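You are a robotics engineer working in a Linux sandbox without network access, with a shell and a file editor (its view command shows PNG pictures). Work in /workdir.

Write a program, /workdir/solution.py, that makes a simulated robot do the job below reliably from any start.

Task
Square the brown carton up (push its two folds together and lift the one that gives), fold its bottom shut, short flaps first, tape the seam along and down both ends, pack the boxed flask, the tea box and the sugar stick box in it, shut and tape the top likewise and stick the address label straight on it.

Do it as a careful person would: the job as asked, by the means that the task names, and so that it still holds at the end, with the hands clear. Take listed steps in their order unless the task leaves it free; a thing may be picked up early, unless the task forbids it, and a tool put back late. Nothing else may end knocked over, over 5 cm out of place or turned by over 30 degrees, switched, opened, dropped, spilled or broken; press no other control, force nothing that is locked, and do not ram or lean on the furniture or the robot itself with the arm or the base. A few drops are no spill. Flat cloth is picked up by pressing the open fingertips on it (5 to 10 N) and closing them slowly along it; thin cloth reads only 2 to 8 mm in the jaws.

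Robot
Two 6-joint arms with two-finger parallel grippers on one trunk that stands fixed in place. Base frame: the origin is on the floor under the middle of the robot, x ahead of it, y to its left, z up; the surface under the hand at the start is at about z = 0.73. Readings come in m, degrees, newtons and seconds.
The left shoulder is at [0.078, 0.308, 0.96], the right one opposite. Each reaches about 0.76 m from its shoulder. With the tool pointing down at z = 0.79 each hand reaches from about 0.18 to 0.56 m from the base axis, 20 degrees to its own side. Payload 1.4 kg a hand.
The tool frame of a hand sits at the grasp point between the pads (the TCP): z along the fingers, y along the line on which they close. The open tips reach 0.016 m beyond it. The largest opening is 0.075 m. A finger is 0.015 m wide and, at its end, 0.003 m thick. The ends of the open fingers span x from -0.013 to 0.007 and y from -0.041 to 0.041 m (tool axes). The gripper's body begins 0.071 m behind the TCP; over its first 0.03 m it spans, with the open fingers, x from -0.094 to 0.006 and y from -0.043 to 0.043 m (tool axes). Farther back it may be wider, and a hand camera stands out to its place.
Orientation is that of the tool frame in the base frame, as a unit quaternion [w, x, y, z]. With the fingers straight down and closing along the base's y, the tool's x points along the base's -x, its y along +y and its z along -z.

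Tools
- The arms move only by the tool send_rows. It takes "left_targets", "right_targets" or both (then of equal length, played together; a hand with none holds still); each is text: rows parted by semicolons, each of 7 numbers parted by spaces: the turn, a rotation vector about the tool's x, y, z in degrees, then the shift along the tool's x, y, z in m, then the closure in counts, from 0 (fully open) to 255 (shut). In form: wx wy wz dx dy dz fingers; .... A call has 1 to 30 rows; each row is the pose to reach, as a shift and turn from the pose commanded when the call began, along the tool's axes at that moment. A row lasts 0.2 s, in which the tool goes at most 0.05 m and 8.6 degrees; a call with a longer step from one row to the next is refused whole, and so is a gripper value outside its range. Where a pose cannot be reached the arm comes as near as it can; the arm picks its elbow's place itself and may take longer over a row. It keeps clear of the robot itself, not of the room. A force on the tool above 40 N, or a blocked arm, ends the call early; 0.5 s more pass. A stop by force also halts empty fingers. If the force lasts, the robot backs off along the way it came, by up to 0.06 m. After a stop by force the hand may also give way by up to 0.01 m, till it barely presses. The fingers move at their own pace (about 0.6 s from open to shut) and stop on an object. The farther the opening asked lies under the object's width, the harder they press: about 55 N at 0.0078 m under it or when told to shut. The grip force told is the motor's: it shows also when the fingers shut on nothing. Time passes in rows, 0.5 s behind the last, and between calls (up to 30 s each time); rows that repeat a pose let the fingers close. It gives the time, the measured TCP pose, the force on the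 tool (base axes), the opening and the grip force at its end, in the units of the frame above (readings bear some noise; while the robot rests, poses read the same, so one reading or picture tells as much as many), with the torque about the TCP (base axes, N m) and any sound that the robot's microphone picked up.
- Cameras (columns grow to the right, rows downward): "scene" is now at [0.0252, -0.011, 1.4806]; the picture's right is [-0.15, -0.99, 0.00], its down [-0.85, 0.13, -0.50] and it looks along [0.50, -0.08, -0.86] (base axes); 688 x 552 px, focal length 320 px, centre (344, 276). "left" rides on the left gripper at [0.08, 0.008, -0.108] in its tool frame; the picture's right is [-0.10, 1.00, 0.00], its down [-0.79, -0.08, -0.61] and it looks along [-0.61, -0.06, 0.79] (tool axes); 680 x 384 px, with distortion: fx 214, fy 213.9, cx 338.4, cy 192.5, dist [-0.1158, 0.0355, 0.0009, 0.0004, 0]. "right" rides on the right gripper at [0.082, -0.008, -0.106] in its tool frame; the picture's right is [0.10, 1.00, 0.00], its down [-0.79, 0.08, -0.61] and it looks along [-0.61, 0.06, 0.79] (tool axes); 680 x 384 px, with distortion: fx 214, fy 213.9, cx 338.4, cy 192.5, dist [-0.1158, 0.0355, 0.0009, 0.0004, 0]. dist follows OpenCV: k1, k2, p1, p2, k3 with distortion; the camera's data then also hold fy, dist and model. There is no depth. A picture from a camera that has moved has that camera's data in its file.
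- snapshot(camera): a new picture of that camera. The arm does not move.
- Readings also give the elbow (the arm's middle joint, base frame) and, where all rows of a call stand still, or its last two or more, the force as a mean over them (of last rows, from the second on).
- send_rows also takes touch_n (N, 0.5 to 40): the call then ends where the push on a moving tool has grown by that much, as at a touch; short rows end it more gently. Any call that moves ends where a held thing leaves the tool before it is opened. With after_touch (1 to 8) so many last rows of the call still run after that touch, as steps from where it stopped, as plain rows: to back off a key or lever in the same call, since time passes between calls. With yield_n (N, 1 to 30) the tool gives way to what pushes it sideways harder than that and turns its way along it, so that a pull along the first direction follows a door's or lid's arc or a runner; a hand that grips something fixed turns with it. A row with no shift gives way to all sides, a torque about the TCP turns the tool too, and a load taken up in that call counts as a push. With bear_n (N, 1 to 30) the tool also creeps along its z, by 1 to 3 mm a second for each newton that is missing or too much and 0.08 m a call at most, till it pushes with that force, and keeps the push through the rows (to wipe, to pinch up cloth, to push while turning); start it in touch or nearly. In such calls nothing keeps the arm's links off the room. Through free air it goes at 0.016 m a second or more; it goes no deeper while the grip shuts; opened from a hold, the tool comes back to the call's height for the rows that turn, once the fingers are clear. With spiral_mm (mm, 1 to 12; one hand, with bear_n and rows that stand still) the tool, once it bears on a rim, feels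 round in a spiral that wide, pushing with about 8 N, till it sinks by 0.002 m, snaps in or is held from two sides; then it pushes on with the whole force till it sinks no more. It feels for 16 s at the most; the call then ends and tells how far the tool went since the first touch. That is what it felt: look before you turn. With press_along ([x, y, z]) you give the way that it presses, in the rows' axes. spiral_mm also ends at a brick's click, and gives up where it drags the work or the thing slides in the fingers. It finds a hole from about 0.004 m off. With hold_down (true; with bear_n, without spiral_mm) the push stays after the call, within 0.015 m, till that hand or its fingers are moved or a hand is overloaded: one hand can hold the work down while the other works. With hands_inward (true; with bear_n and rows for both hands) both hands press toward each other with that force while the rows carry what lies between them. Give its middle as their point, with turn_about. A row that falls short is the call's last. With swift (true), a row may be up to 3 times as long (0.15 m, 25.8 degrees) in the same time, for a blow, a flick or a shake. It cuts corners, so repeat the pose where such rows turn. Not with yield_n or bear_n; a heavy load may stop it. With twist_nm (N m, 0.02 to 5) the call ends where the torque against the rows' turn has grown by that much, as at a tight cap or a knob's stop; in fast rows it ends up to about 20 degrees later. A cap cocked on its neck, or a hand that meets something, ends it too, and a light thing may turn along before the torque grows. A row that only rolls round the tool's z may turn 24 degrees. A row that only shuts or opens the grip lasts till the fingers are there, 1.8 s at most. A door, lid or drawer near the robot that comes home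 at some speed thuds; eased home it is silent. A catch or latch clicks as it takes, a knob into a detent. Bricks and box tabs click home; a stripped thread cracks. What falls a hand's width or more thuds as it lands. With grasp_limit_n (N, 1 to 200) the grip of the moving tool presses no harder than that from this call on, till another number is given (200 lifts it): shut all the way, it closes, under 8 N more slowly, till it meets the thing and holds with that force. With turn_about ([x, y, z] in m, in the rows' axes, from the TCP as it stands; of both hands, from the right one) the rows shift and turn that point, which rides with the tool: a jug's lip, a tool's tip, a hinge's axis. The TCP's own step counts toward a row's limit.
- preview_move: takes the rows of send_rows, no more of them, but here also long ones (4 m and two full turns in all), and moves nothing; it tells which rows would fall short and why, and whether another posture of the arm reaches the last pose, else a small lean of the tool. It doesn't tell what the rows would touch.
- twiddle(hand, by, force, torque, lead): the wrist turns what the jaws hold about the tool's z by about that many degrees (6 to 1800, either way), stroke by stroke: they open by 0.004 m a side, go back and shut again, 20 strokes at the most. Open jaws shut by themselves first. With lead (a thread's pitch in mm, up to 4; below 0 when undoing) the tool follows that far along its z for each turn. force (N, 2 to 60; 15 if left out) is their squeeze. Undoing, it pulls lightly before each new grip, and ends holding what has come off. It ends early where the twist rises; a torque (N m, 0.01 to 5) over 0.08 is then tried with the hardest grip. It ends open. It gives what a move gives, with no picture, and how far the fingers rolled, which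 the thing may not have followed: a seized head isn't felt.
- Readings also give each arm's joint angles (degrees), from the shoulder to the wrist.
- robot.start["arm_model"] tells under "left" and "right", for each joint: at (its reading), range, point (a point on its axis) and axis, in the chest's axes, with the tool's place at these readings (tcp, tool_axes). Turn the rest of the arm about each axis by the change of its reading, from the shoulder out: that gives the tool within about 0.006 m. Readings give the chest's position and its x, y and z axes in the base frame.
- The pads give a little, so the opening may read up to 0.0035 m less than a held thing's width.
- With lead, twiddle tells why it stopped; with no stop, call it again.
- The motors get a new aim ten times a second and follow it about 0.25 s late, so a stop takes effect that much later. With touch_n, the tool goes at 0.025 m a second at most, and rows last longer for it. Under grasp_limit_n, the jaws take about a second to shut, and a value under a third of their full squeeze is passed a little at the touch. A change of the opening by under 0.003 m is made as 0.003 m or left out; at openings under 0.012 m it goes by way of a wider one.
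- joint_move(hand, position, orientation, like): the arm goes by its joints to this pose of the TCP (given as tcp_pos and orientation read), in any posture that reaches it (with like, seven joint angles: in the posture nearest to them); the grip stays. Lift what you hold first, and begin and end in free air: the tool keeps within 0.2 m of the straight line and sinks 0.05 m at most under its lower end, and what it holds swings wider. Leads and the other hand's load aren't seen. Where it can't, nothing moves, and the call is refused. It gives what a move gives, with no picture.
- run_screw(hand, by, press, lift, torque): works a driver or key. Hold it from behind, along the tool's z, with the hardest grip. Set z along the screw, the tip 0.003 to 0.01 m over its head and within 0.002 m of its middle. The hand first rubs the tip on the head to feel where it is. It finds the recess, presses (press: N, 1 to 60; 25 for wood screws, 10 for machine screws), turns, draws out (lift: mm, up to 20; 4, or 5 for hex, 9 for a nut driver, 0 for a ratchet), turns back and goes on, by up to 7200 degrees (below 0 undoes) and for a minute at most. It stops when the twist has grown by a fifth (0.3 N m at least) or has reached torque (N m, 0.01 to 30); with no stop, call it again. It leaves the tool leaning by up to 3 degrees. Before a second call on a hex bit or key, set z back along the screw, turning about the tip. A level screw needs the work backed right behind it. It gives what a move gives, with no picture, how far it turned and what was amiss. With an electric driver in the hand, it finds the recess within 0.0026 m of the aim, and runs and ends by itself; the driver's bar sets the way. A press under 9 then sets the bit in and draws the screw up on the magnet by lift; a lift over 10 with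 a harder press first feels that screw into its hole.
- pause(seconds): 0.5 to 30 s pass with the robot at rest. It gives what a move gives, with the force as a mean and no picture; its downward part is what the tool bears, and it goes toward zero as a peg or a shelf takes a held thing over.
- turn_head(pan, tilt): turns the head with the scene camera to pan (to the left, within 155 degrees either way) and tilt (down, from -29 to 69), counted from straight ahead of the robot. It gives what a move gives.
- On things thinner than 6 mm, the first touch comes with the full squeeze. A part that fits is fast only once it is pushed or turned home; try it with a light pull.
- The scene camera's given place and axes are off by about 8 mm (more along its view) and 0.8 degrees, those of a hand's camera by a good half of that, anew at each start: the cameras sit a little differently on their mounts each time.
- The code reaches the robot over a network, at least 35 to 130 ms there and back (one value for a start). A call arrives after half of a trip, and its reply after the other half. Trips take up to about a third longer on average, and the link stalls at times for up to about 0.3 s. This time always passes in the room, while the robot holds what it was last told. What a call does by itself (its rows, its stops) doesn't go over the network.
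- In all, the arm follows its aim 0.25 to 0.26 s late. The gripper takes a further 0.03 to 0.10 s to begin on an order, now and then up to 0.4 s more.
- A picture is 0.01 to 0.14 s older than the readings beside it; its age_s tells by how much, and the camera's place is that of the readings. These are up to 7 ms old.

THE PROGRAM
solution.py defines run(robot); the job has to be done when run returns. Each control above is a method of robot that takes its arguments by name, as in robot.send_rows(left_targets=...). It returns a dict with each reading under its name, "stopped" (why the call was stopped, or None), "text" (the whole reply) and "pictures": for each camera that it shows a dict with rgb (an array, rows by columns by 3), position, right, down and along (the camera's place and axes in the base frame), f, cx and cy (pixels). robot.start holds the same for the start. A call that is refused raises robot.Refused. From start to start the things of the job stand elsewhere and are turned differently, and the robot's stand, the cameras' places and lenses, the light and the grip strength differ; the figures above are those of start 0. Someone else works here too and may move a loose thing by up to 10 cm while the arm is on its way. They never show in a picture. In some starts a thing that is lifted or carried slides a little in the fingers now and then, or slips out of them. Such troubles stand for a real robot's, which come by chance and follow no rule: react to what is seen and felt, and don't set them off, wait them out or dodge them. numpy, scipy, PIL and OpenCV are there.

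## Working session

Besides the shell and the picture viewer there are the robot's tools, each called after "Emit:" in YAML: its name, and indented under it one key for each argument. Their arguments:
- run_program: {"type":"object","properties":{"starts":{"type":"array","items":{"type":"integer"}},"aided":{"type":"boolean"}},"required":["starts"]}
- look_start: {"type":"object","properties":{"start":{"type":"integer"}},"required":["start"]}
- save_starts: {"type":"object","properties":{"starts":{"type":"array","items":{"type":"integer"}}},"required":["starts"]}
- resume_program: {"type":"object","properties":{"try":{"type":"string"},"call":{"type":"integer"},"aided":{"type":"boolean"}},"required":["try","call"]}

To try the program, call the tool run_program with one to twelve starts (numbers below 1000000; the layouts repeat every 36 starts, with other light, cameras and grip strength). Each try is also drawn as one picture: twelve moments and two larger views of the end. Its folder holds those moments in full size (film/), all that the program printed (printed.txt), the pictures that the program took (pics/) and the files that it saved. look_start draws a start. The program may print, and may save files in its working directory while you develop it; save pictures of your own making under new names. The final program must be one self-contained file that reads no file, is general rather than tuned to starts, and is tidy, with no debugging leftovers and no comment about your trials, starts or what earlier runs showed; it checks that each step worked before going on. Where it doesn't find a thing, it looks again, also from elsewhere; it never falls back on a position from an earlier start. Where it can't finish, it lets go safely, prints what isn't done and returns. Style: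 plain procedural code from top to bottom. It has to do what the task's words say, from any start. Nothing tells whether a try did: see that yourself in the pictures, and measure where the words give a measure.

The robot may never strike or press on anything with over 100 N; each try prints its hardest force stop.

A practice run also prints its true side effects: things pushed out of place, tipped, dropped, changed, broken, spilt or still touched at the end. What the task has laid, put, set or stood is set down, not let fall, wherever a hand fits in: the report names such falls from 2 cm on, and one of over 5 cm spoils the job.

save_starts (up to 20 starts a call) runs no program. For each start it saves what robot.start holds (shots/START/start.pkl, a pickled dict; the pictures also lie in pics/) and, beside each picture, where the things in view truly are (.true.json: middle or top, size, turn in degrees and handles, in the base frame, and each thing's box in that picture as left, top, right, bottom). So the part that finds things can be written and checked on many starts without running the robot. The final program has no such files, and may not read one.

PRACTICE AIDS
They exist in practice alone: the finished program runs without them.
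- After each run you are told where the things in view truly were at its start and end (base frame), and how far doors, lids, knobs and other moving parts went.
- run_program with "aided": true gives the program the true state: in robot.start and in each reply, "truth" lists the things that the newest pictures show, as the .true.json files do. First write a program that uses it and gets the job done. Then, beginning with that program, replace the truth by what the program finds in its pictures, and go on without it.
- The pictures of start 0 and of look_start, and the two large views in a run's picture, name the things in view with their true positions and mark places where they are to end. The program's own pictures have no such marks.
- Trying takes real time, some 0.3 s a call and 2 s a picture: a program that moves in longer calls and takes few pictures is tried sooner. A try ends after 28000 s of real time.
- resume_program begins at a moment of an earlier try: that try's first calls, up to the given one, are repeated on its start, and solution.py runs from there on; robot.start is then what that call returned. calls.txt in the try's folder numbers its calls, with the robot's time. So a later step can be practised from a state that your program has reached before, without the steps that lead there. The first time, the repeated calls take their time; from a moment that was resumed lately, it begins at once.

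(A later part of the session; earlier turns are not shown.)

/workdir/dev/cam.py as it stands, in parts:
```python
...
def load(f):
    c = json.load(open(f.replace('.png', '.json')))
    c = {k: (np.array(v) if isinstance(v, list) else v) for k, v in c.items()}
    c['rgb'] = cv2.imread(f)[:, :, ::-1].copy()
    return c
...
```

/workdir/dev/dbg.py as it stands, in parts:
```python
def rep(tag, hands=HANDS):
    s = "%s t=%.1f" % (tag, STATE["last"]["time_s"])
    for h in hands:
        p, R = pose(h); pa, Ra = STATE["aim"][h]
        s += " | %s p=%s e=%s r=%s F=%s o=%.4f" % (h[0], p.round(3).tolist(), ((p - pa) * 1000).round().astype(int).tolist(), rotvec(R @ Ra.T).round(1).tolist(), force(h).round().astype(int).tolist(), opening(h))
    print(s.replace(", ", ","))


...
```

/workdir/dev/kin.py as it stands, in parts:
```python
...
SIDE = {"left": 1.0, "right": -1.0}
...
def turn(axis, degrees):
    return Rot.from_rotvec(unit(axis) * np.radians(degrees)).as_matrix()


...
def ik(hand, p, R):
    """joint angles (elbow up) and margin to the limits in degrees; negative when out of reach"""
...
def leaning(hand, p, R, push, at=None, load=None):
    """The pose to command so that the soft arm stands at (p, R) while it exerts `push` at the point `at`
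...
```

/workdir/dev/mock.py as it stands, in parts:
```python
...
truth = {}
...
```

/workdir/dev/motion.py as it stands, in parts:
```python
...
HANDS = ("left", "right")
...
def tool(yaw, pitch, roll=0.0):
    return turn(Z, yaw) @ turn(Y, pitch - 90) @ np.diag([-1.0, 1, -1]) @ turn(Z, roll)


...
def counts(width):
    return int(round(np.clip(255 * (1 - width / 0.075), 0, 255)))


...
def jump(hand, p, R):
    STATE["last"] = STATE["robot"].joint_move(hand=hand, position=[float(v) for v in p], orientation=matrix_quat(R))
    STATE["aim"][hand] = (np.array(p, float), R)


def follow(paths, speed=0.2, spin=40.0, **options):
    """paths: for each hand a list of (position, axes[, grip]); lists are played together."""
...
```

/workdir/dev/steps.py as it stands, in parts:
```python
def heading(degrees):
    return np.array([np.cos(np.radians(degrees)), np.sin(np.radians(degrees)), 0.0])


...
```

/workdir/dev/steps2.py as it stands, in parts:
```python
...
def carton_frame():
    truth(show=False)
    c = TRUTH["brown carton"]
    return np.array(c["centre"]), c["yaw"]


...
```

```bash
cd /workdir/dev; cat steps.py gun.py steps2.py ex10.py build.sh mock.py
```

```text
def heading(degrees):
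    return np.array([np.cos(np.radians(degrees)), np.sin(np.radians(degrees)), 0.0])


def shift_item(name, x, y, yaw):
    t = TRUTH[name]
    c = np.array(t["centre"]); length, width, height = t["size"]
    c[2] = 0.73 + max(0.022, height - 0.02)
    goal = np.array([x, y, c[2]])
    best = max((min(ik("left", c, tool(a, 90 - b))[1], ik("left", c + 0.08 * Z, tool(a, 90 - b))[1], ik("left", goal + 0.08 * Z, tool(yaw, 90 - b))[1], 15) - 0.1 * abs(b - 10), a, b)
               for a in (t["yaw"], t["yaw"] + 180) for b in range(-10, 50, 5))
    R, Rg = tool(best[1], 90 - best[2]), tool(yaw, 90 - best[2])
    jump("left", c + 0.08 * Z, R)
    move("left", (c + 0.04 * Z, R, counts(width + 0.02)), (c, R), speed=0.1)
    move("left", (c, R, 255), grasp_limit_n=12)
    rep("grip " + name, ["left"])
    move("left", (c + 0.075 * Z, R), (goal + 0.075 * Z, Rg)); rep("carry", ["left"])
    move("left", (goal - 0.002 * Z, Rg), speed=0.08)
    move("left", (goal, Rg, counts(width + 0.02)))
    move("left", (goal + 0.08 * Z, Rg))


def drag(x, y, yaw):
    c = TRUTH["brown carton"]
    a = c["yaw"] + 90
    p = np.array(c["centre"]) - 0.04 * heading(a + 90); p[2] = 0.744 + 0.015
    g = np.array([x, y, p[2]]) - 0.04 * heading(yaw + 90)
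    R, Rg = tool(a, 75), tool(yaw, 75)
    jump("right", p + 0.06 * Z, R)
    move("right", (p + 0.01 * Z, R, 0), leaning("right", p, R, -5 * Z), speed=0.08); rep("press", ["right"])
    d = unit(g - p)
    move("right", leaning("right", g, Rg, -5 * Z + 2.5 * d), speed=0.08, spin=20); rep("dragged", ["right"])
    move("right", (pose("right")[0] + 0.08 * Z, Rg))


def square(top=118):
    c = TRUTH["brown carton"]
    u = turn(Z, c["yaw"] + 90) @ X; v = np.cross(Z, u)
    fl = np.array(c["centre"]) + 0.12 * v; fl[2] = 0.73
    fr = fl - 0.41 * v
    down = turn(v, -20) @ frame(-Z, x=-u)
    RL = turn(u, -47) @ down; RR = turn(u, 45) @ down
    tipl = np.array([0, 0, 0.016]); tipr = np.array([0, -0.039, 0.016])
    pl = fl + 0.018 * v - RL @ tipl
    pr = fr - 0.02 * v - RR @ tipr
    jump("left", pl + 0.1 * Z, RL); jump("right", pr + 0.1 * Z, RR)
    follow({"left": [(pl + 0.02 * Z, RL, 255)], "right": [(pr + 0.02 * Z, RR, 0)]}, grasp_limit_n=200)
    follow({"left": [(pl - 0.006 * Z, RL)], "right": [(pr - 0.006 * Z, RR)]}, speed=0.03); rep("touch"); print(pl, pr)
    pl[2] = pose("left")[0][2]; pr[2] = pose("right")[0][2]
    follow({"left": [leaning("left", pl - 0.018 * v, RL, -4 * v - 2 * Z)], "right": [leaning("right", pr + 0.02 * v, RR, 4 * v - 1 * Z)]}, speed=0.04); rep("push"); truth()
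    pl = pose("left")[0]; pr = pose("right")[0]
    def fold(a):
        return 0.17 * ((1 - np.cos(np.radians(a))) * v + np.sin(np.radians(a)) * Z)
    lift = 0.41 * ((1 - np.cos(np.radians(15))) * v + np.sin(np.radians(15)) * Z)
    d = unit(0.41 * v - lift)
    for f in (4, 7, 10, 13):
        follow({"left": [leaning("left", pl, RL, -f * v - 2 * Z)], "right": [leaning("right", pr + lift, RR, f * d + 0.7 * Z)]}, speed=0.06); rep("f %d" % f); truth()
    for a in (55, 75, 90, 105, top):
        d = unit(0.41 * v - fold(a))
        follow({"left": [leaning("left", pl, RL, -3 * v - 2 * Z)], "right": [leaning("right", pr + fold(a), RR, 3.5 * d)]}, speed=0.06); rep("arc %d" % a); truth()
    p = pose("right")[0]
    move("right", (p - 0.06 * v + 0.01 * Z, RR), (p - 0.16 * v + 0.04 * Z, RR), speed=0.06); truth()
    move("left", (pl + 0.04 * v + 0.02 * Z, RL), (pl + 0.1 * v + 0.12 * Z, RL)); truth()



ROLLER = np.array([0.1415, -0.0505, 0.0])
GRASP = np.array([-0.05, -0.018, -0.003])


def gun_axes(t, alpha):
    """gun upright, travelling along t, handle leaning by alpha toward t"""
    u = -np.cos(np.radians(alpha)) * Z - np.sin(np.radians(alpha)) * t
    w = np.cross(Z, t)
    return np.column_stack([u, np.cross(w, u), w])


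def look(hand, eye, target, up=None):
    best = None
    along = unit(np.asarray(target) - np.asarray(eye))
    local = frame([-0.61, -0.06 * SIDE[hand], 0.79], y=[-0.1 * SIDE[hand], 1, 0])
    for roll in range(0, 360, 10):
        R = frame(along, x=[0.01, 0.02, -1]) @ turn(Z, roll) @ local.T
        p = np.asarray(eye) - R @ [0.08, 0.008 * SIDE[hand], -0.107]
        m = min(ik(hand, p, R)[1], 15) + 100 * p[2]
        if ik(hand, p, R)[1] > 0 and (best is None or m > best[0]):
            best = (m, p, R)
    jump(hand, best[1], best[2])




def look2(hand, eye, target, local=(-0.85, 0, 0.5)):
    best = None
    along = unit(np.asarray(target) - np.asarray(eye))
    local = frame(local, y=[0, 1, 0])
    for roll in range(0, 360, 10):
        R = frame(along, x=[0.01, 0.02, -1]) @ turn(Z, roll) @ local.T
        p = np.asarray(eye) - R @ [0.08, 0.008 * SIDE[hand], -0.107]
        m = min(ik(hand, p, R)[1], 15) + 100 * p[1]
        if ik(hand, p, R)[1] > 0 and (best is None or m > best[0]):
            best = (m, p, R)
    jump(hand, best[1], best[2])




def cos(degrees):
    return np.cos(np.radians(degrees))


def sin(degrees):
    return np.sin(np.radians(degrees))


def square2(top=145):
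    c = TRUTH["brown carton"]
    u = turn(Z, c["yaw"] + 90) @ X; v = np.cross(Z, u)
    fl = np.array(c["centre"]) + 0.12 * v; fl[2] = 0.73
    fr = fl - 0.41 * v
    RL = turn(u, -47) @ turn(v, -20) @ frame(-Z, x=-u)
    pl = fl + 0.018 * v - RL @ [0, 0, 0.016]
    spot = np.array([0, 0.007, 0.006])
    def axes(lean):
        return turn(u, -lean) @ turn(v, -np.interp(lean, [20, 40], [8, 22])) @ frame(-Z, x=-u)
    def right(length, tilt, lean, push):
        C = A + length * (-cos(tilt) * v + sin(tilt) * Z)
        return leaning("right", C - axes(lean) @ spot, axes(lean), push, C)
    def along(tilt):
        return cos(tilt) * v - sin(tilt) * Z
    RR = axes(-15)
    pr = fr - 0.02 * v - RR @ [0, 0, 0.016]
    jump("left", pl + 0.1 * Z, RL); jump("right", pr + 0.1 * Z, RR)
    follow({"left": [(pl + 0.02 * Z, RL, 255)], "right": [(pr + 0.02 * Z, RR, 255)]}, grasp_limit_n=200)
    follow({"left": [(pl - 0.006 * Z, RL)], "right": [(pr - 0.004 * Z, RR)]}, speed=0.03); rep("touch")
    pl[2] = pose("left")[0][2]; pr[2] = pose("right")[0][2]
    follow({"left": [leaning("left", pl - 0.018 * v, RL, -4 * v - 4 * Z)], "right": [leaning("right", pr + 0.02 * v, RR, 6 * v - 1 * Z)]}, speed=0.04); rep("push")
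    pl = pose("left")[0]; p, R = pose("right")
    A = p + R @ spot + 0.41 * v
    follow({"left": [leaning("left", pl, RL, -4 * v - 4 * Z)], "right": [right(0.41, t, 1.2 * t - 15, 6 * along(t) + 0.4 * Z) for t in (5, 10, 15, 20, 25, 30)]}, speed=0.1); rep("tilt", ["right"]); truth()
    for f in (12, 16, 19, 22, 25, 28, 31):
        follow({"left": [leaning("left", pl, RL, -0.3 * f * v - (3 + 0.2 * f) * Z)] * 4, "right": [right(0.41, 30, 21, f * along(30) + 0.4 * Z)] * 4}, speed=0.08)
        p, R = pose("right")
        span = np.linalg.norm(p + R @ spot - A)
        print("f", f, round(span, 3), force("right").round())
        if span < 0.39:
            break
    def arc(a):
        x, z = 0.237 + 0.167 * cos(a), 0.167 * sin(a)
        tilt = np.degrees(np.arctan2(z, x))
        return right(np.hypot(x, z), tilt, np.interp(a, [70, 105, 125], [15, 33, 40]), 3 * along(np.interp(a, [90, 120], [tilt, 85])))
    for a in (75, 90, 105):
        follow({"left": [leaning("left", pl, RL, -2 * v - 3 * Z)], "right": [arc(a)]}, speed=0.06); truth()
    move("left", (pl + 0.06 * v + 0.03 * Z, RL), (pl + 0.2 * v + 0.15 * Z, RL)); truth()
    for a in range(115, top + 1, 10):
        move("right", arc(a), speed=0.06); truth()
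    move("right", *[arc(a) for a in range(top, 80, -10)], speed=0.06); truth()
    p, R = pose("right")
    move("right", (p - 0.05 * v + 0.04 * Z, R), speed=0.06); truth()


def carton_frame():
    truth(show=False)
    c = TRUTH["brown carton"]
    return np.array(c["centre"]), c["yaw"]


def tumble(start, yaw, goal, goal_yaw, long_half, high_half, toe=45, p0=22):
    """start, goal: centre over the table; long_half: half extent away from the robot at the start"""
    def at(hand, k, gap, rise, f):
        s = SIDE[hand]
        a = yaw + (goal_yaw - yaw) * k / 90
        v = heading(a + 90)
        R = turn(Z, a) @ turn(Y, p0 + k - 90) @ turn(X, -s * toe) @ np.diag([-1.0, 1, -1])
        c = np.array([*(np.array(start[:2]) + (np.array(goal[:2]) - start[:2]) * k / 90), 0.73 + long_half * sin(k) + high_half * cos(k) + rise])
        tip = c + s * (0.1235 + gap) * v
        return leaning(hand, tip - 0.016 * R[:, 2], R, -s * f * v + (0.4 * Z if rise > 0 else 0 * Z), tip) + (255,)
    for hand in HANDS:
        p, R, _ = at(hand, 0, 0.04, 0, 0)
        jump(hand, p + 0.1 * Z, R)
    follow({h: [at(h, 0, 0.04, 0, 0), at(h, 0, 0.01, 0, 0)] for h in HANDS}, speed=0.12)
    follow({h: [at(h, 0, 0, 0, 6)] for h in HANDS}, speed=0.05); rep("squeeze"); truth()
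    follow({h: [at(h, k, 0, 0.015, 6) for k in (0, 15, 30, 45)] for h in HANDS}, speed=0.08, spin=25); truth()
    follow({h: [at(h, k, 0, 0.015, 6) for k in (60, 75, 90)] + [at(h, 90, 0, -0.004, 6)] for h in HANDS}, speed=0.08, spin=25); rep("down"); truth()
    follow({h: [at(h, 90, 0.0, 0, 0), at(h, 90, 0.04, 0, 0)] for h in HANDS}, speed=0.08); truth()


def main(robot):
    c, yaw = carton_frame(); c, yaw = carton_frame()
    c = c - 0.01 * heading(yaw + 180)
    jump("right", [0.4, -0.35, 1.0], tool(0, 70))
    tumble(c, yaw + 90, np.array([0.41, -0.05]), 0, 0.137, 0.087)
    rim = 0.917
    c = np.array([0.41, -0.05, rim]); u, v = X, Y
    def at(hand, phi, r, toe, gap=0.004):
        s = SIDE[hand]
        R = turn(v, -8) @ tool(-90 * s, 90 - toe)
        tip = c + s * 0.12 * v + r * (-s * sin(phi) * v + cos(phi) * Z) + gap * (s * cos(phi) * v + sin(phi) * Z)
        return tip - R @ [-0.005, 0, 0.016], R, 255
    for h in HANDS:
        jump(h, *at(h, 0, 0.06, 40, 0.05)[:2])
    follow({h: [at(h, a, 0.06, 40, 0.01) for a in (0, 20, 45)] for h in HANDS}, speed=0.05); truth()
    follow({h: [at(h, a, 0.055, 40) for a in (60, 75, 90)] for h in HANDS}, speed=0.05); rep("90"); truth()
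    move("left", *[at("left", a, 0.06, 40) for a in (70, 45, 20)], at("left", 0, 0.08, 40, 0.05), speed=0.05); truth()
    for m in (110, 130, 150):
        move("right", *[at("right", a, 0.055, np.interp(a, [90, 120], [30, 0])) for a in range(90, m + 1, 10)], speed=0.05); truth()
        move("right", *[at("right", a, 0.055, np.interp(a, [90, 120], [30, 0])) for a in range(m, 29, -20)], speed=0.05); truth()
#!/bin/bash
cd /workdir/dev; cat kin.py motion.py dbg.py steps.py "$@" > ../solution.py; python -m py_compile ../solution.py
"""dry run: python mock.py runs/NNN  (kinematics only, truth frozen at that run's last snapshots)"""
import sys, pickle, runpy, numpy as np
ns = runpy.run_path('/workdir/solution.py')
LOG, SHOTS = pickle.load(open(sys.argv[1] + '/log.pkl', 'rb'))
truth = {}
for _, last, seen in SHOTS: truth.update(seen)
class Refused(Exception): pass
class Robot:
    Refused = Refused
    def __init__(s):
        s.start = dict(last, truth=list(truth.values())); s.r = dict(s.start, stopped=None, text='', pictures={c: None for c in ('scene', 'left', 'right')})
    def joint_move(s, hand, position, orientation):
        q, m = ns['ik'](hand, np.array(position), ns['quat_matrix'](orientation))
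        if m < 1: print('JUMP UNREACHABLE', hand, np.round(position, 3), q.round(), round(m, 1), 'line', sys._getframe(2).f_lineno)
        s.r = dict(s.r, **{hand + '_tcp_pos': position, hand + '_orientation': orientation}); return s.r
    def send_rows(s, left_targets=None, right_targets=None, **k):
        for hand, t in (('left', left_targets), ('right', right_targets)):
            if t:
                row = [float(x) for x in t.split(';')[-1].split()]
                R = ns['quat_matrix'](s.r[hand + '_orientation'])
                s.r = dict(s.r, **{hand + '_tcp_pos': list(s.r[hand + '_tcp_pos'] + R @ row[3:6]), hand + '_orientation': ns['matrix_quat'](R @ ns['Rot'].from_rotvec(np.radians(row[:3])).as_matrix())})
        return s.r
    def __getattr__(s, n): return lambda **k: s.r
import io, contextlib, os
os.chdir('/tmp')
out = io.StringIO()
try:
    with contextlib.redirect_stdout(out): ns['run'](Robot())
finally:
    print('\n'.join(l for l in out.getvalue().splitlines() if 'REACH' in l)[:3000] or 'dry run ok')
```

View /workdir/start0/pics/000_scene.png

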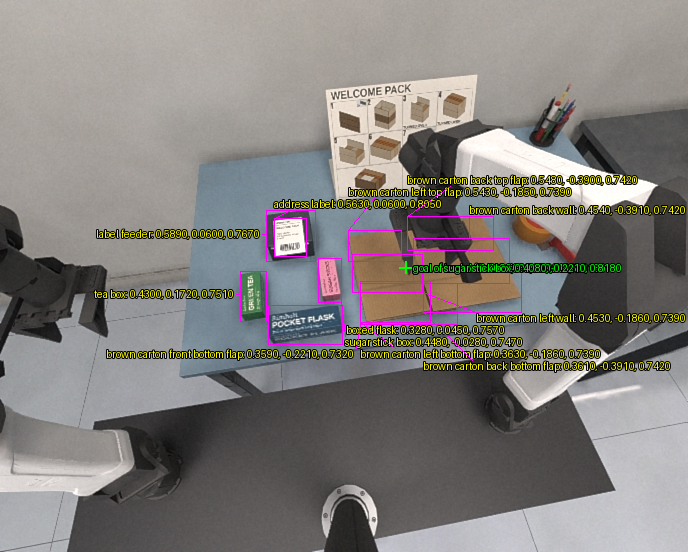

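```bash
cd /workdir; ls v | head -80; ls runs/028_start22; tail -30 runs/028_start22/printed.txt; cat shots/22/pics/000_scene.true.json | python -c "
import json,sys
d=json.load(sys.stdin)
for t in (d if isinstance(d,list) else d.get('things',d)): print(t)
"
```

```text
a.png
b.png
out.png
starts0.png
starts1.png
starts2.png
top0.png
top1.png
calls.txt
film
film.png
log.pkl
pics
printed.txt
solution.py
squeeze t=94.2 | l p=[0.38,0.019,0.826] e=[4,22,-15] r=[3.4,1.2,4.0] F=[-2,7,1] o=0.0000 | r p=[0.417,-0.248,0.824] e=[17,-22,1] r=[-3.1,-3.3,-4.0] F=[2,-7,0] o=0.0000
   T: lw=83 ([0.411, -0.102, 0.732], -82.0, 0)
   T: lw=78 ([0.397, -0.033, 0.732], -83.0, 0)
down t=101.0 | l p=[0.413,0.066,0.888] e=[0,-1,5] r=[-0.7,-0.2,0.1] F=[0,0,1] o=0.0000 | r p=[0.418,-0.165,0.897] e=[3,1,14] r=[1.4,0.0,-1.3] F=[0,-1,3] o=0.0000
   T: lw=58 ([0.393, -0.018, 0.732], -82.0, 0)
   T: lw=48 ([0.392, -0.016, 0.732], -82.0, 0)
   T: lw=48 ([0.392, -0.016, 0.732], -82.0, 0)
90 t=110.2 | l p=[0.41,0.029,0.934] e=[1,0,4] r=[-0.4,-0.2,0.0] F=[0,1,1] o=0.0000 | r p=[0.409,-0.129,0.934] e=[0,0,4] r=[0.2,-0.4,0.1] F=[-1,0,0] o=0.0000
   T: lw=48 ([0.392, -0.016, 0.732], -82.0, 0)
   T: lw=48 ([0.392, -0.016, 0.732], -82.0, 0)
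   T: lw=48 ([0.392, -0.016, 0.732], -82.0, 0)
   T: lw=48 ([0.392, -0.016, 0.732], -82.0, 0)
   T: lw=48 ([0.392, -0.016, 0.732], -82.0, 0)
   T: lw=48 ([0.392, -0.016, 0.732], -82.0, 0)
   T: lw=48 ([0.392, -0.016, 0.732], -82.0, 0)
   T: lw=48 ([0.392, -0.016, 0.732], -82.0, 0)
{'name': 'brown carton', 'centre': [0.445, -0.163, 0.732], 'size': [0.24, 0.101, 0.004], 'yaw': -85.0, 'tilt': 0, 'foot_top_z': [0.73, 0.733]}
{'name': 'boxed flask', 'centre': [0.38, 0.192, 0.757], 'size': [0.17, 0.054, 0.054], 'yaw': -95.0, 'tilt': 0, 'foot_top_z': [0.73, 0.784], 'box': [205, 321, 286, 353]}
{'name': 'brown carton inside', 'top': [0.401, -0.167, 0.818], 'size': [0.228, 0.158], 'yaw': -85.0}
{'name': 'tea box', 'centre': [0.498, 0.166, 0.751], 'size': [0.115, 0.052, 0.042], 'yaw': -114.0, 'tilt': 0, 'foot_top_z': [0.73, 0.772], 'box': [234, 277, 286, 313]}
{'name': 'sugar stick box', 'centre': [0.627, 0.003, 0.747], 'size': [0.11, 0.045, 0.035], 'yaw': 144.0, 'tilt': 0, 'foot_top_z': [0.73, 0.765], 'box': [303, 233, 337, 272]}
{'name': 'address label', 'centre': [0.614, 0.207, 0.805], 'size': [0.076, 0.114, 0.0], 'yaw': -104.0, 'tilt': 0, 'foot_top_z': [0.804, 0.806], 'box': [221, 232, 262, 268]}
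{'name': 'brown carton left bottom flap', 'centre': [0.353, -0.136, 0.739], 'handles': [[0.32, -0.166, 0.74]], 'moves': 'turns', 'axis': [0.08, -1.0, 0.03], 'pivot': [0.396, -0.132, 0.739], 'now': 0.0, 'shut_open': [90.0, 0.0], 'box': [349, 315, 423, 360]}
{'name': 'brown carton front bottom flap', 'centre': [0.352, -0.171, 0.732], 'handles': [[0.314, -0.135, 0.732]], 'moves': 'turns', 'axis': [-0.08, 1.0, 0.0], 'pivot': [0.395, -0.167, 0.732], 'now': 0.0, 'shut_open': [90.0, 0.0], 'box': [349, 317, 451, 362]}
{'name': 'brown carton left wall', 'centre': [0.442, -0.128, 0.739], 'moves': 'turns', 'axis': [-1.0, -0.08, 0.0], 'pivot': [0.449, -0.213, 0.74], 'now': 2.0, 'shut_open': [90.0, 0.0], 'box': [340, 284, 413, 328]}
{'name': 'brown carton back bottom flap', 'centre': [0.366, -0.34, 0.742], 'handles': [[0.335, -0.382, 0.742]], 'moves': 'turns', 'axis': [0.08, -1.0, 0.0], 'pivot': [0.409, -0.337, 0.742], 'now': 0.0, 'shut_open': [90.0, 0.0], 'box': [415, 300, 517, 347]}
{'name': 'brown carton left top flap', 'centre': [0.532, -0.12, 0.739], 'handles': [[0.566, -0.118, 0.739]], 'moves': 'turns', 'axis': [-0.08, 1.0, -0.03], 'pivot': [0.489, -0.124, 0.739], 'now': 0.0, 'shut_open': [90.0, 0.0], 'box': [335, 263, 401, 295]}
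{'name': 'brown carton back wall', 'centre': [0.459, -0.332, 0.742], 'moves': 'turns', 'axis': [-1.0, -0.08, 0.0], 'pivot': [0.47, -0.452, 0.74], 'now': 178.0, 'shut_open': [90.0, 0.0], 'box': [402, 268, 503, 316]}
{'name': 'brown carton front top flap', 'centre': [0.539, -0.155, 0.732], 'handles': [[0.573, -0.152, 0.732]], 'moves': 'turns', 'axis': [0.08, -1.0, 0.0], 'pivot': [0.496, -0.159, 0.732], 'now': 0.0, 'shut_open': [90.0, 0.0]}
{'name': 'brown carton back top flap', 'centre': [0.553, -0.324, 0.742], 'handles': [[0.588, -0.321, 0.742]], 'moves': 'turns', 'axis': [-0.08, 1.0, 0.0], 'pivot': [0.51, -0.328, 0.742], 'now': 0.0, 'shut_open': [90.0, 0.0], 'box': [445, 245, 484, 273]}
```

```bash
cd /workdir; for r in 003_start25 004_start25 005_start25 006_start25 016_start22 017_start22 018_start22 019_start22 020_start22 021_start22 022_start22; do echo $r: $(ls runs/$r/pics | grep png | tr '\n' ' ' | cut -c1-400); done; cat dev/mont.py dev/cam.py
```

```text
003_start25: 000_left.png 000_right.png 000_scene.png 002_right.png 004_right.png 006_right.png 009_right.png 011_right.png 013_right.png 015_right.png 019_left.png 021_left.png 025_scene.png
004_start25: 000_left.png 000_right.png 000_scene.png 004_scene.png 008_right.png 010_right.png 014_right.png 017_right.png 019_right.png 022_right.png 025_right.png 027_right.png
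005_start25: 000_left.png 000_right.png 000_scene.png 004_scene.png
006_start25: 000_left.png 000_right.png 000_scene.png 004_scene.png 009_left.png 010_right.png 013_scene.png 014_left.png 015_right.png 017_scene.png 019_scene.png 021_scene.png 023_scene.png 024_left.png 025_right.png
016_start22: 042_scene.png 043_scene.png 046_right.png 050_right.png 051_scene.png 054_right.png 055_scene.png 057_left.png
017_start22: 057_scene.png 064_scene.png 066_scene.png 068_scene.png 070_scene.png 072_scene.png 074_scene.png 076_scene.png
018_start22: 080_scene.png 083_left.png
019_start22: 058_scene.png 061_left.png 063_left.png 066_left.png 068_left.png
020_start22: 058_scene.png 061_left.png 064_left.png 066_left.png
021_start22: 058_scene.png
022_start22: 058_scene.png 064_left.png 066_left.png 069_left.png 073_left.png 075_left.png 078_left.png 082_left.png 084_left.png 087_left.png
#!/usr/bin/env python3
"""mont.py out cols scale [crop=x0,y0,x1,y1] files..."""
import sys, os
from PIL import Image, ImageDraw
out, cols, scale = sys.argv[1], int(sys.argv[2]), float(sys.argv[3])
fs = sys.argv[4:]; crop = None; ims = []
for f in fs:
    if f.startswith('crop='):
        crop = tuple(map(int, f[5:].split(','))) if f[5:] else None; continue
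    im = Image.open(f).convert('RGB')
    if crop: im = im.crop(crop)
    im = im.resize((int(im.width*scale), int(im.height*scale)), Image.LANCZOS)
    ImageDraw.Draw(im).text((3, 3), os.path.basename(f), fill=(255, 0, 0)); ims.append(im)
w, h = max(i.width for i in ims), max(i.height for i in ims)
W = Image.new('RGB', (w*min(cols, len(ims)), h*((len(ims)+cols-1)//cols)))
for i, im in enumerate(ims): W.paste(im, (i % cols*w, i//cols*h))
W.save('/workdir/v/'+out+'.png'); print(W.size)
import json, numpy as np, cv2
def load(f):
    c = json.load(open(f.replace('.png', '.json')))
    c = {k: (np.array(v) if isinstance(v, list) else v) for k, v in c.items()}
    c['rgb'] = cv2.imread(f)[:, :, ::-1].copy()
    return c
def project(c, P):
    d = np.asarray(P, float) - c['position']
    z = d @ c['along']; x = d @ c['right'] / z; y = d @ c['down'] / z
    if 'dist' in c:
        k1, k2, p1, p2, _ = c['dist']; r = x*x + y*y; k = 1 + k1*r + k2*r*r
        x, y = x*k + 2*p1*x*y + p2*(r + 2*x*x), y*k + p1*(r + 2*y*y) + 2*p2*x*y
    return np.stack([c['cx'] + c['f']*x, c['cy'] + c.get('fy', c['f'])*y], -1)
def ray(c, uv):
    uv = np.asarray(uv, float).reshape(-1, 1, 2)
    K = np.array([[c['f'], 0, c['cx']], [0, c.get('fy', c['f']), c['cy']], [0, 0, 1]])
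    n = cv2.undistortPoints(uv, K, np.array(c.get('dist', np.zeros(5)), float)).reshape(-1, 2)
    return c['along'] + n[:, :1]*c['right'] + n[:, 1:]*c['down']
def onz(c, uv, z):
    d = ray(c, uv); return c['position'] + d*((z - c['position'][2])/d[:, 2:])
def rect(c, o, u, v, ur, vr, res):
    a, b = np.meshgrid(np.arange(ur[0], ur[1], res), np.arange(vr[1], vr[0], -res))
    P = np.asarray(o) + a[..., None]*u + b[..., None]*v
    m = project(c, P).astype(np.float32)
    return cv2.remap(c['rgb'], m[..., 0], m[..., 1], cv2.INTER_CUBIC)
```

```bash
cd /workdir; python dev/mont.py out 2 1 runs/022_start22/pics/064_left.png runs/022_start22/pics/069_left.png runs/019_start22/pics/061_left.png runs/020_start22/pics/061_left.png runs/016_start22/pics/046_right.png runs/016_start22/pics/057_left.png
```

```text
(1360, 1152)
```

View /workdir/v/out.png

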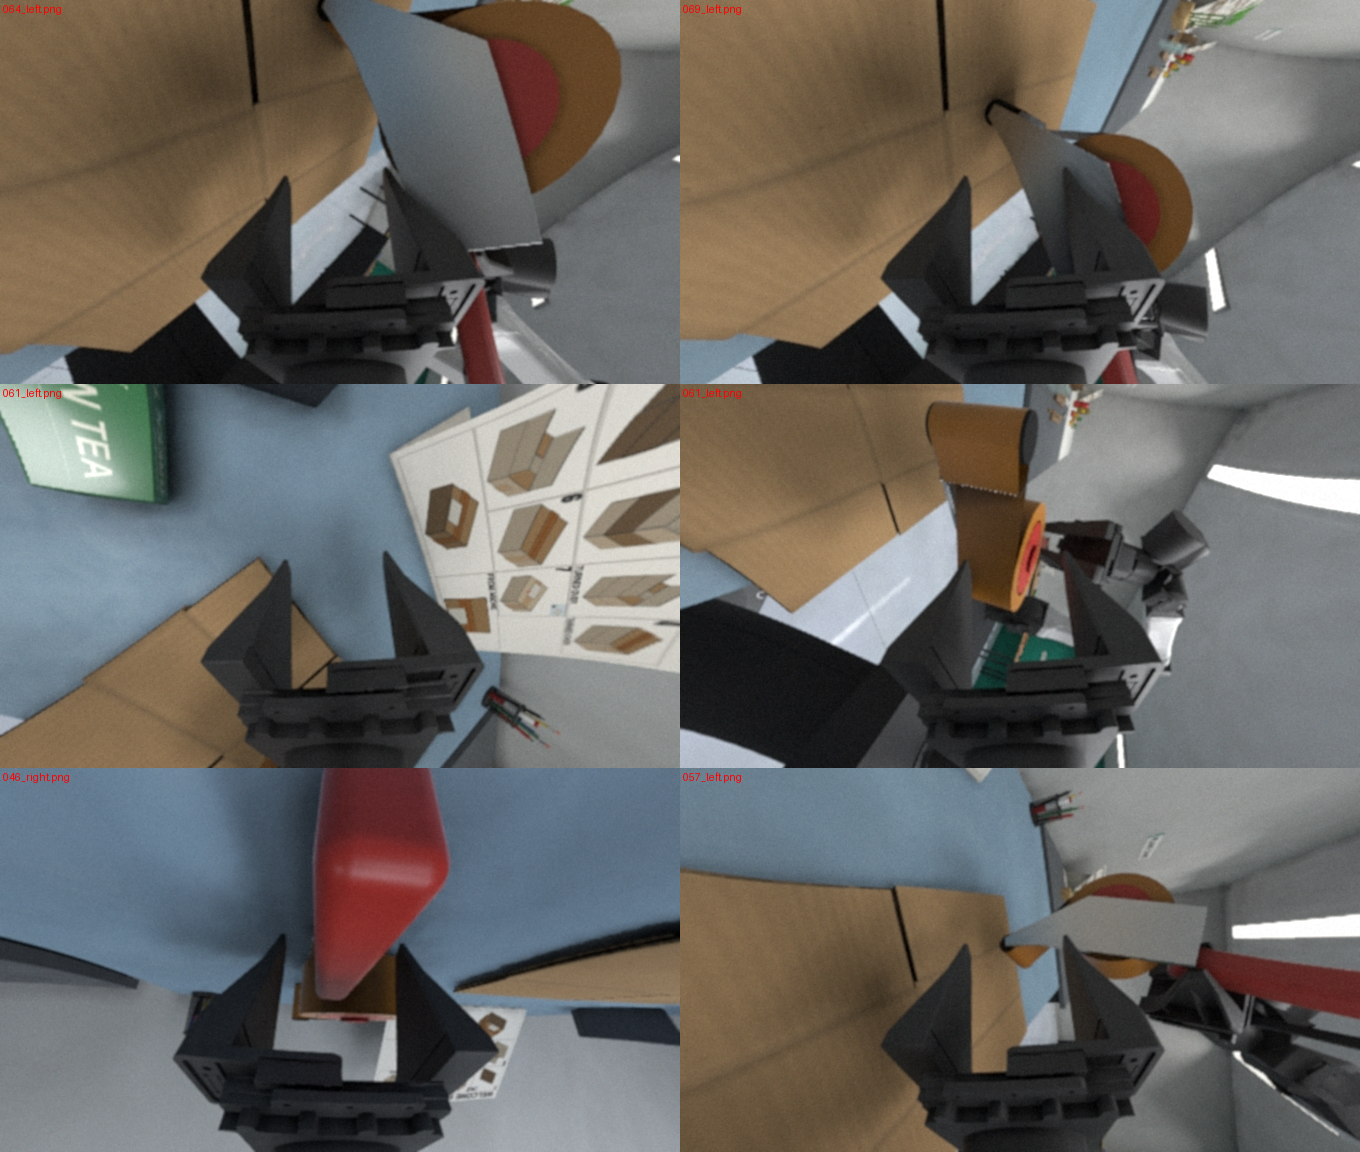

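```bash
cd /workdir/dev
cat > /tmp/t1.py <<'E'
exec(open('/workdir/dev/kin.py').read()); exec(open('/workdir/dev/motion.py').read())
def cos(d): return np.cos(np.radians(d))
def sin(d): return np.sin(np.radians(d))
def P(hand,k,toe,p0,roll,x,y=0,off=0.0):
    s=SIDE[hand]
    R=turn(Y,p0+k-90)@turn(X,-s*toe)@np.diag([-1.,1,-1])@turn(Z,s*roll)
    c=np.array([x,y,0.73+0.137*sin(k)+0.087*cos(k)+0.01])+off*(-cos(k)*X+sin(k)*Z)
    return c+s*0.1235*Y-0.016*R[:,2],R
for roll in (90,-90,0):
  for toe in (50,60,70,80):
    out=[]
    for x in (0.32,0.38,0.44,0.5):
        ok=[p0 for p0 in range(-60,60,5) if min(ik(h,*P(h,k,toe,p0,roll,x,0,0.02))[1] for h in HANDS for k in (0,30,60,90))>2]
        out.append((x,(ok[0],ok[-1]) if ok else None))
    print(roll,toe,out, P('left',0,toe,0,roll,.4)[1][:,0].round(2))
E
python /tmp/t1.py
```

```text
90 50 [(0.32, None), (0.38, (35, 35)), (0.44, None), (0.5, None)] [ 0.77  0.64 -0.  ]
90 60 [(0.32, None), (0.38, (35, 35)), (0.44, None), (0.5, None)] [ 0.87  0.5  -0.  ]
90 70 [(0.32, (50, 50)), (0.38, (35, 40)), (0.44, (25, 30)), (0.5, (20, 20))] [ 0.94  0.34 -0.  ]
90 80 [(0.32, (40, 55)), (0.38, (30, 45)), (0.44, (25, 35)), (0.5, (15, 20))] [ 0.98  0.17 -0.  ]
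-90 50 [(0.32, (40, 50)), (0.38, (30, 40)), (0.44, (25, 30)), (0.5, (15, 20))] [-0.77 -0.64 -0.  ]
-90 60 [(0.32, (35, 55)), (0.38, (30, 45)), (0.44, (20, 35)), (0.5, (10, 25))] [-0.87 -0.5  -0.  ]
-90 70 [(0.32, (30, 55)), (0.38, (25, 50)), (0.44, (15, 40)), (0.5, (5, 25))] [-0.94 -0.34 -0.  ]
-90 80 [(0.32, (25, 55)), (0.38, (15, 55)), (0.44, (10, 45)), (0.5, (0, 30))] [-0.98 -0.17 -0.  ]
0 50 [(0.32, (40, 45)), (0.38, (25, 35)), (0.44, (20, 20)), (0.5, (10, 10))] [-0.  0. -1.]
0 60 [(0.32, (30, 50)), (0.38, (25, 40)), (0.44, (15, 25)), (0.5, (10, 10))] [-0.  0. -1.]
0 70 [(0.32, (30, 55)), (0.38, (20, 45)), (0.44, (15, 30)), (0.5, (5, 15))] [-0.  0. -1.]
0 80 [(0.32, (25, 55)), (0.38, (20, 50)), (0.44, (10, 35)), (0.5, (0, 20))] [-0.  0. -1.]
```

```bash
cd /workdir/dev; cat > steps3.py <<'E'


def tumble(start, yaw, goal, goal_yaw, long_half, high_half, toe=55, p0=30, press=10, width=0.06, watch=False):
    """start, goal: centre over the table; long_half: half extent away from the robot at the start"""
    def at(hand, k, gap, rise, f):
        s = SIDE[hand]
        a = yaw + (goal_yaw - yaw) * k / 90
        v = heading(a + 90)
        R = turn(Z, a) @ turn(Y, p0 + k - 90) @ turn(X, -s * toe) @ np.diag([-1.0, 1, -1]) @ turn(Z, -90 * s)
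        c = np.array([*(np.array(start[:2]) + (np.array(goal[:2]) - start[:2]) * k / 90), 0.73 + long_half * sin(k) + high_half * cos(k) + rise])
        tip = c + s * (0.1235 + gap) * v
        return leaning(hand, tip - R @ [0.007, 0, 0.016], R, -s * f * v + (0.8 * Z if rise > 0 else 0 * Z), tip) + (counts(width),)
    for hand in HANDS:
        p, R, _ = at(hand, 0, 0.04, 0, 0)
        jump(hand, p + 0.1 * Z, R)
    follow({h: [at(h, 0, 0.04, 0, 0), at(h, 0, 0.01, 0, 0)] for h in HANDS}, speed=0.12)
    follow({h: [at(h, 0, 0, 0, press)] for h in HANDS}, speed=0.05); rep("squeeze"); truth()
    if watch:
        follow({h: [at(h, 0, 0, 0.025, press)] for h in HANDS}, speed=0.05); rep("lift"); truth()
    follow({h: [at(h, k, 0, 0.015, press) for k in (0, 15, 30, 45)] for h in HANDS}, speed=0.08, spin=25); rep("45"); truth()
    follow({h: [at(h, k, 0, 0.015, press) for k in (60, 75, 90)] + [at(h, 90, 0, -0.004, press)] for h in HANDS}, speed=0.08, spin=25); rep("down"); truth()
    follow({h: [at(h, 90, 0.0, 0, 0), at(h, 90, 0.04, 0, 0)] for h in HANDS}, speed=0.08); truth()
E
cat > ex11.py <<'E'


def main(robot):
    c, yaw = carton_frame(); c, yaw = carton_frame()
    c = c - 0.01 * heading(yaw + 180)
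    jump("right", [0.4, -0.35, 1.0], tool(0, 70))
    tumble(c, yaw + 90, np.array([0.41, -0.03]), 0, 0.137, 0.087, watch=True)
E
./build.sh gun.py steps2.py steps3.py ex11.py; python mock.py ../runs/027_start22
```

```text
REACH left (np.float64(-4.326920741578533), 4) 7 [0.3823 0.0675 0.8187] [ 17.7562  51.8921 150.0812 -92.3269  58.539  104.7568]
REACH left (np.float64(-2.8499921048776855), 3) 4 [0.3765 0.0081 0.8344] [ 27.1954  51.1973 144.5515 -90.85    62.0711 107.471 ]
REACH left (np.float64(-1.8837355228179717), 0) 4 [0.3767 0.0079 0.842 ] [ 27.1952  49.327  145.146  -89.8837  62.0272 107.5211]
REACH left (np.float64(-0.8192783565530135), 0) 13 [0.3773 0.0073 0.8549] [ 27.1954  46.5971 145.8478 -88.8193  61.8979 107.6734]
```

```bash
cd /workdir/dev; sed -i 's/0.087, watch=True/0.087, p0=35, watch=True/' ex11.py; ./build.sh gun.py steps2.py steps3.py ex11.py; python mock.py ../runs/027_start22
```

```text
dry run ok
```

Emit:
resume_program:
  try: "027_start22"
  call: 66
  aided: true

```text
start 22: the program ran to its end; ended at 104 s after 16 calls; force stops 0; side effects: wp carton back top is still touched; wp carton right top is still touched; picture: runs/029_start22/film.png
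truly, at the start (base frame, m): brown carton middle [0.445, -0.163, 0.732], turned -85.0 degrees; boxed flask middle [0.38, 0.192, 0.757], turned -95.0 degrees; brown carton inside top [0.401, -0.167, 0.818], turned -85.0 degrees; tea box middle [0.498, 0.166, 0.751], turned -114.0 degrees; sugar stick box middle [0.627, 0.003, 0.747], turned 144.0 degrees; address label middle [0.614, 0.207, 0.805], turned -104.0 degrees; brown carton left bottom flap middle [0.353, -0.136, 0.739], turned to 0.0 degrees (shut 90.0, open 0.0); brown carton front bottom flap middle [0.352, -0.171, 0.732], turned to 0.0 degrees (shut 90.0, open 0.0); brown carton left wall middle [0.442, -0.128, 0.739], turned to 2.0 degrees (shut 90.0, open 0.0); brown carton back bottom flap middle [0.366, -0.34, 0.742], turned to 0.0 degrees (shut 90.0, open 0.0); brown carton left top flap middle [0.532, -0.12, 0.739], turned to 0.0 degrees (shut 90.0, open 0.0); brown carton back wall middle [0.459, -0.332, 0.742], turned to 178.0 degrees (shut 90.0, open 0.0); brown carton front top flap middle [0.539, -0.155, 0.732], turned to 0.0 degrees (shut 90.0, open 0.0); brown carton back top flap middle [0.553, -0.324, 0.742], turned to 0.0 degrees (shut 90.0, open 0.0)
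truly, at the end (base frame, m): brown carton middle [0.373, -0.025, 0.735], turned -86.0 degrees; boxed flask middle [0.392, 0.387, 0.757], turned 174.0 degrees; brown carton inside top [0.334, -0.028, 0.825], turned -86.0 degrees; tea box middle [0.491, 0.169, 0.751], turned -121.0 degrees; sugar stick box middle [0.491, 0.302, 0.747], turned 177.0 degrees; address label middle [0.608, 0.232, 0.805], turned -118.0 degrees; brown carton left wall middle [0.372, 0.067, 0.817], turned to 69.6 degrees (shut 90.0, open 0.0); brown carton left top flap middle [0.462, 0.073, 0.811], turned to 0.1 degrees (shut 90.0, open 0.0); brown carton right wall middle [0.389, -0.176, 0.816], turned to 69.6 degrees (shut 90.0, open 0.0); brown carton right top flap middle [0.478, -0.169, 0.81], turned to 0.4 degrees (shut 90.0, open 0.0); brown carton back wall middle [0.388, -0.083, 0.898], turned to 110.4 degrees (shut 90.0, open 0.0); brown carton back top flap middle [0.481, -0.077, 0.89], turned to 1.6 degrees (shut 90.0, open 0.0); brown carton left bottom flap middle [0.283, 0.061, 0.823], turned to 0.0 degrees (shut 90.0, open 0.0); brown carton right bottom flap middle [0.299, -0.182, 0.822], turned to -0.0 degrees (shut 90.0, open 0.0); brown carton back bottom flap middle [0.295, -0.09, 0.904], turned to 0.1 degrees (shut 90.0, open 0.0); brown carton front top flap middle [0.467, -0.019, 0.732], turned to 3.8 degrees (shut 90.0, open 0.0)
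truly, parts that move: brown carton left bottom flap turns from 90 (shut) to 0 (open) degrees: 0 at the start, 0 to 0 on the way, 0 at the end; brown carton front bottom flap turns from 90 (shut) to 0 (open) degrees: 0 at the start, 0 to 0.2 on the way, 0.2 at the end; brown carton left wall turns from 90 (shut) to 0 (open) degrees: 2 at the start, 2 to 88.7 on the way, 69.6 at the end; brown carton back bottom flap turns from 90 (shut) to 0 (open) degrees: 0 at the start, 0 to 0.1 on the way, 0.1 at the end; brown carton left top flap turns from 90 (shut) to 0 (open) degrees: 0 at the start, 0 to 0.1 on the way, 0.1 at the end; brown carton back wall turns from 90 (shut) to 0 (open) degrees: 178 at the start, 91.3 to 178 on the way, 110.4 at the end; brown carton front top flap turns from 90 (shut) to 0 (open) degrees: 0 at the start, 0 to 3.8 on the way, 3.8 at the end; brown carton back top flap turns from 90 (shut) to 0 (open) degrees: 0 at the start, 0 to 6.4 on the way, 1.6 at the end
squeeze t=94.2 | l p=[0.377,0.013,0.826] e=[0,5,-10] r=[1.1,1.7,1.5] F=[-2,2,-2] o=0.0594 | r p=[0.419,-0.237,0.819] e=[6,-8,-3] r=[-1.6,-0.7,-0.8] F=[1,-1,0] o=0.0594
   T: lw=57 ([0.425, -0.097, 0.778], -70.0, 23)
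lift t=95.7 | l p=[0.378,0.01,0.856] e=[-1,2,-10] r=[0.9,1.4,0.6] F=[1,1,-3] o=0.0596 | r p=[0.416,-0.233,0.846] e=[2,-4,-5] r=[-1.0,0.4,-0.5] F=[1,-2,-1] o=0.0594
   T: lw=52 ([0.422, -0.092, 0.783], -70.0, 25)
45 t=99.1 | l p=[0.392,0.052,0.923] e=[-1,2,-3] r=[0.5,0.3,0.1] F=[-4,0,1] o=0.0594 | r p=[0.413,-0.192,0.916] e=[2,-3,-2] r=[-0.6,-0.8,-0.1] F=[-1,-1,-1] o=0.0594
   T: lw=55 ([0.381, -0.029, 0.769], -81.0, 18)
down t=102.6 | l p=[0.424,0.089,0.935] e=[15,-2,60] r=[-8.4,-3.6,3.6] F=[-5,4,15] o=0.0585 | r p=[0.429,-0.156,0.923] e=[18,-5,50] r=[6.1,-4.1,-4.6] F=[-2,-5,15] o=0.0585
   T: kt=6 lw=88 ([0.373, -0.025, 0.736], -86.0, 5)
   T: kt=1 lw=69 ([0.373, -0.025, 0.735], -86.0, 4)
```

```bash
cd /workdir; ls runs/029_start22/pics runs/029_start22/film; python dev/mont.py out 3 1.3 crop=180,120,560,440 $(ls runs/029_start22/pics/*scene.png | tail -6)
```

```text
runs/029_start22/film:
00_87s.png
01_87s.png
02_87s.png
03_87s.png
04_93s.png
05_94s.png
06_94s.png
07_96s.png
08_99s.png
09_103s.png
10_104s.png
11_104s.png

runs/029_start22/pics:
084_scene.json
084_scene.png
085_scene.json
085_scene.png
086_scene.json
086_scene.png
093_scene.json
093_scene.png
095_scene.json
095_scene.png
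097_scene.json
097_scene.png
099_scene.json
099_scene.png
101_scene.json
101_scene.png
(1482, 832)
```

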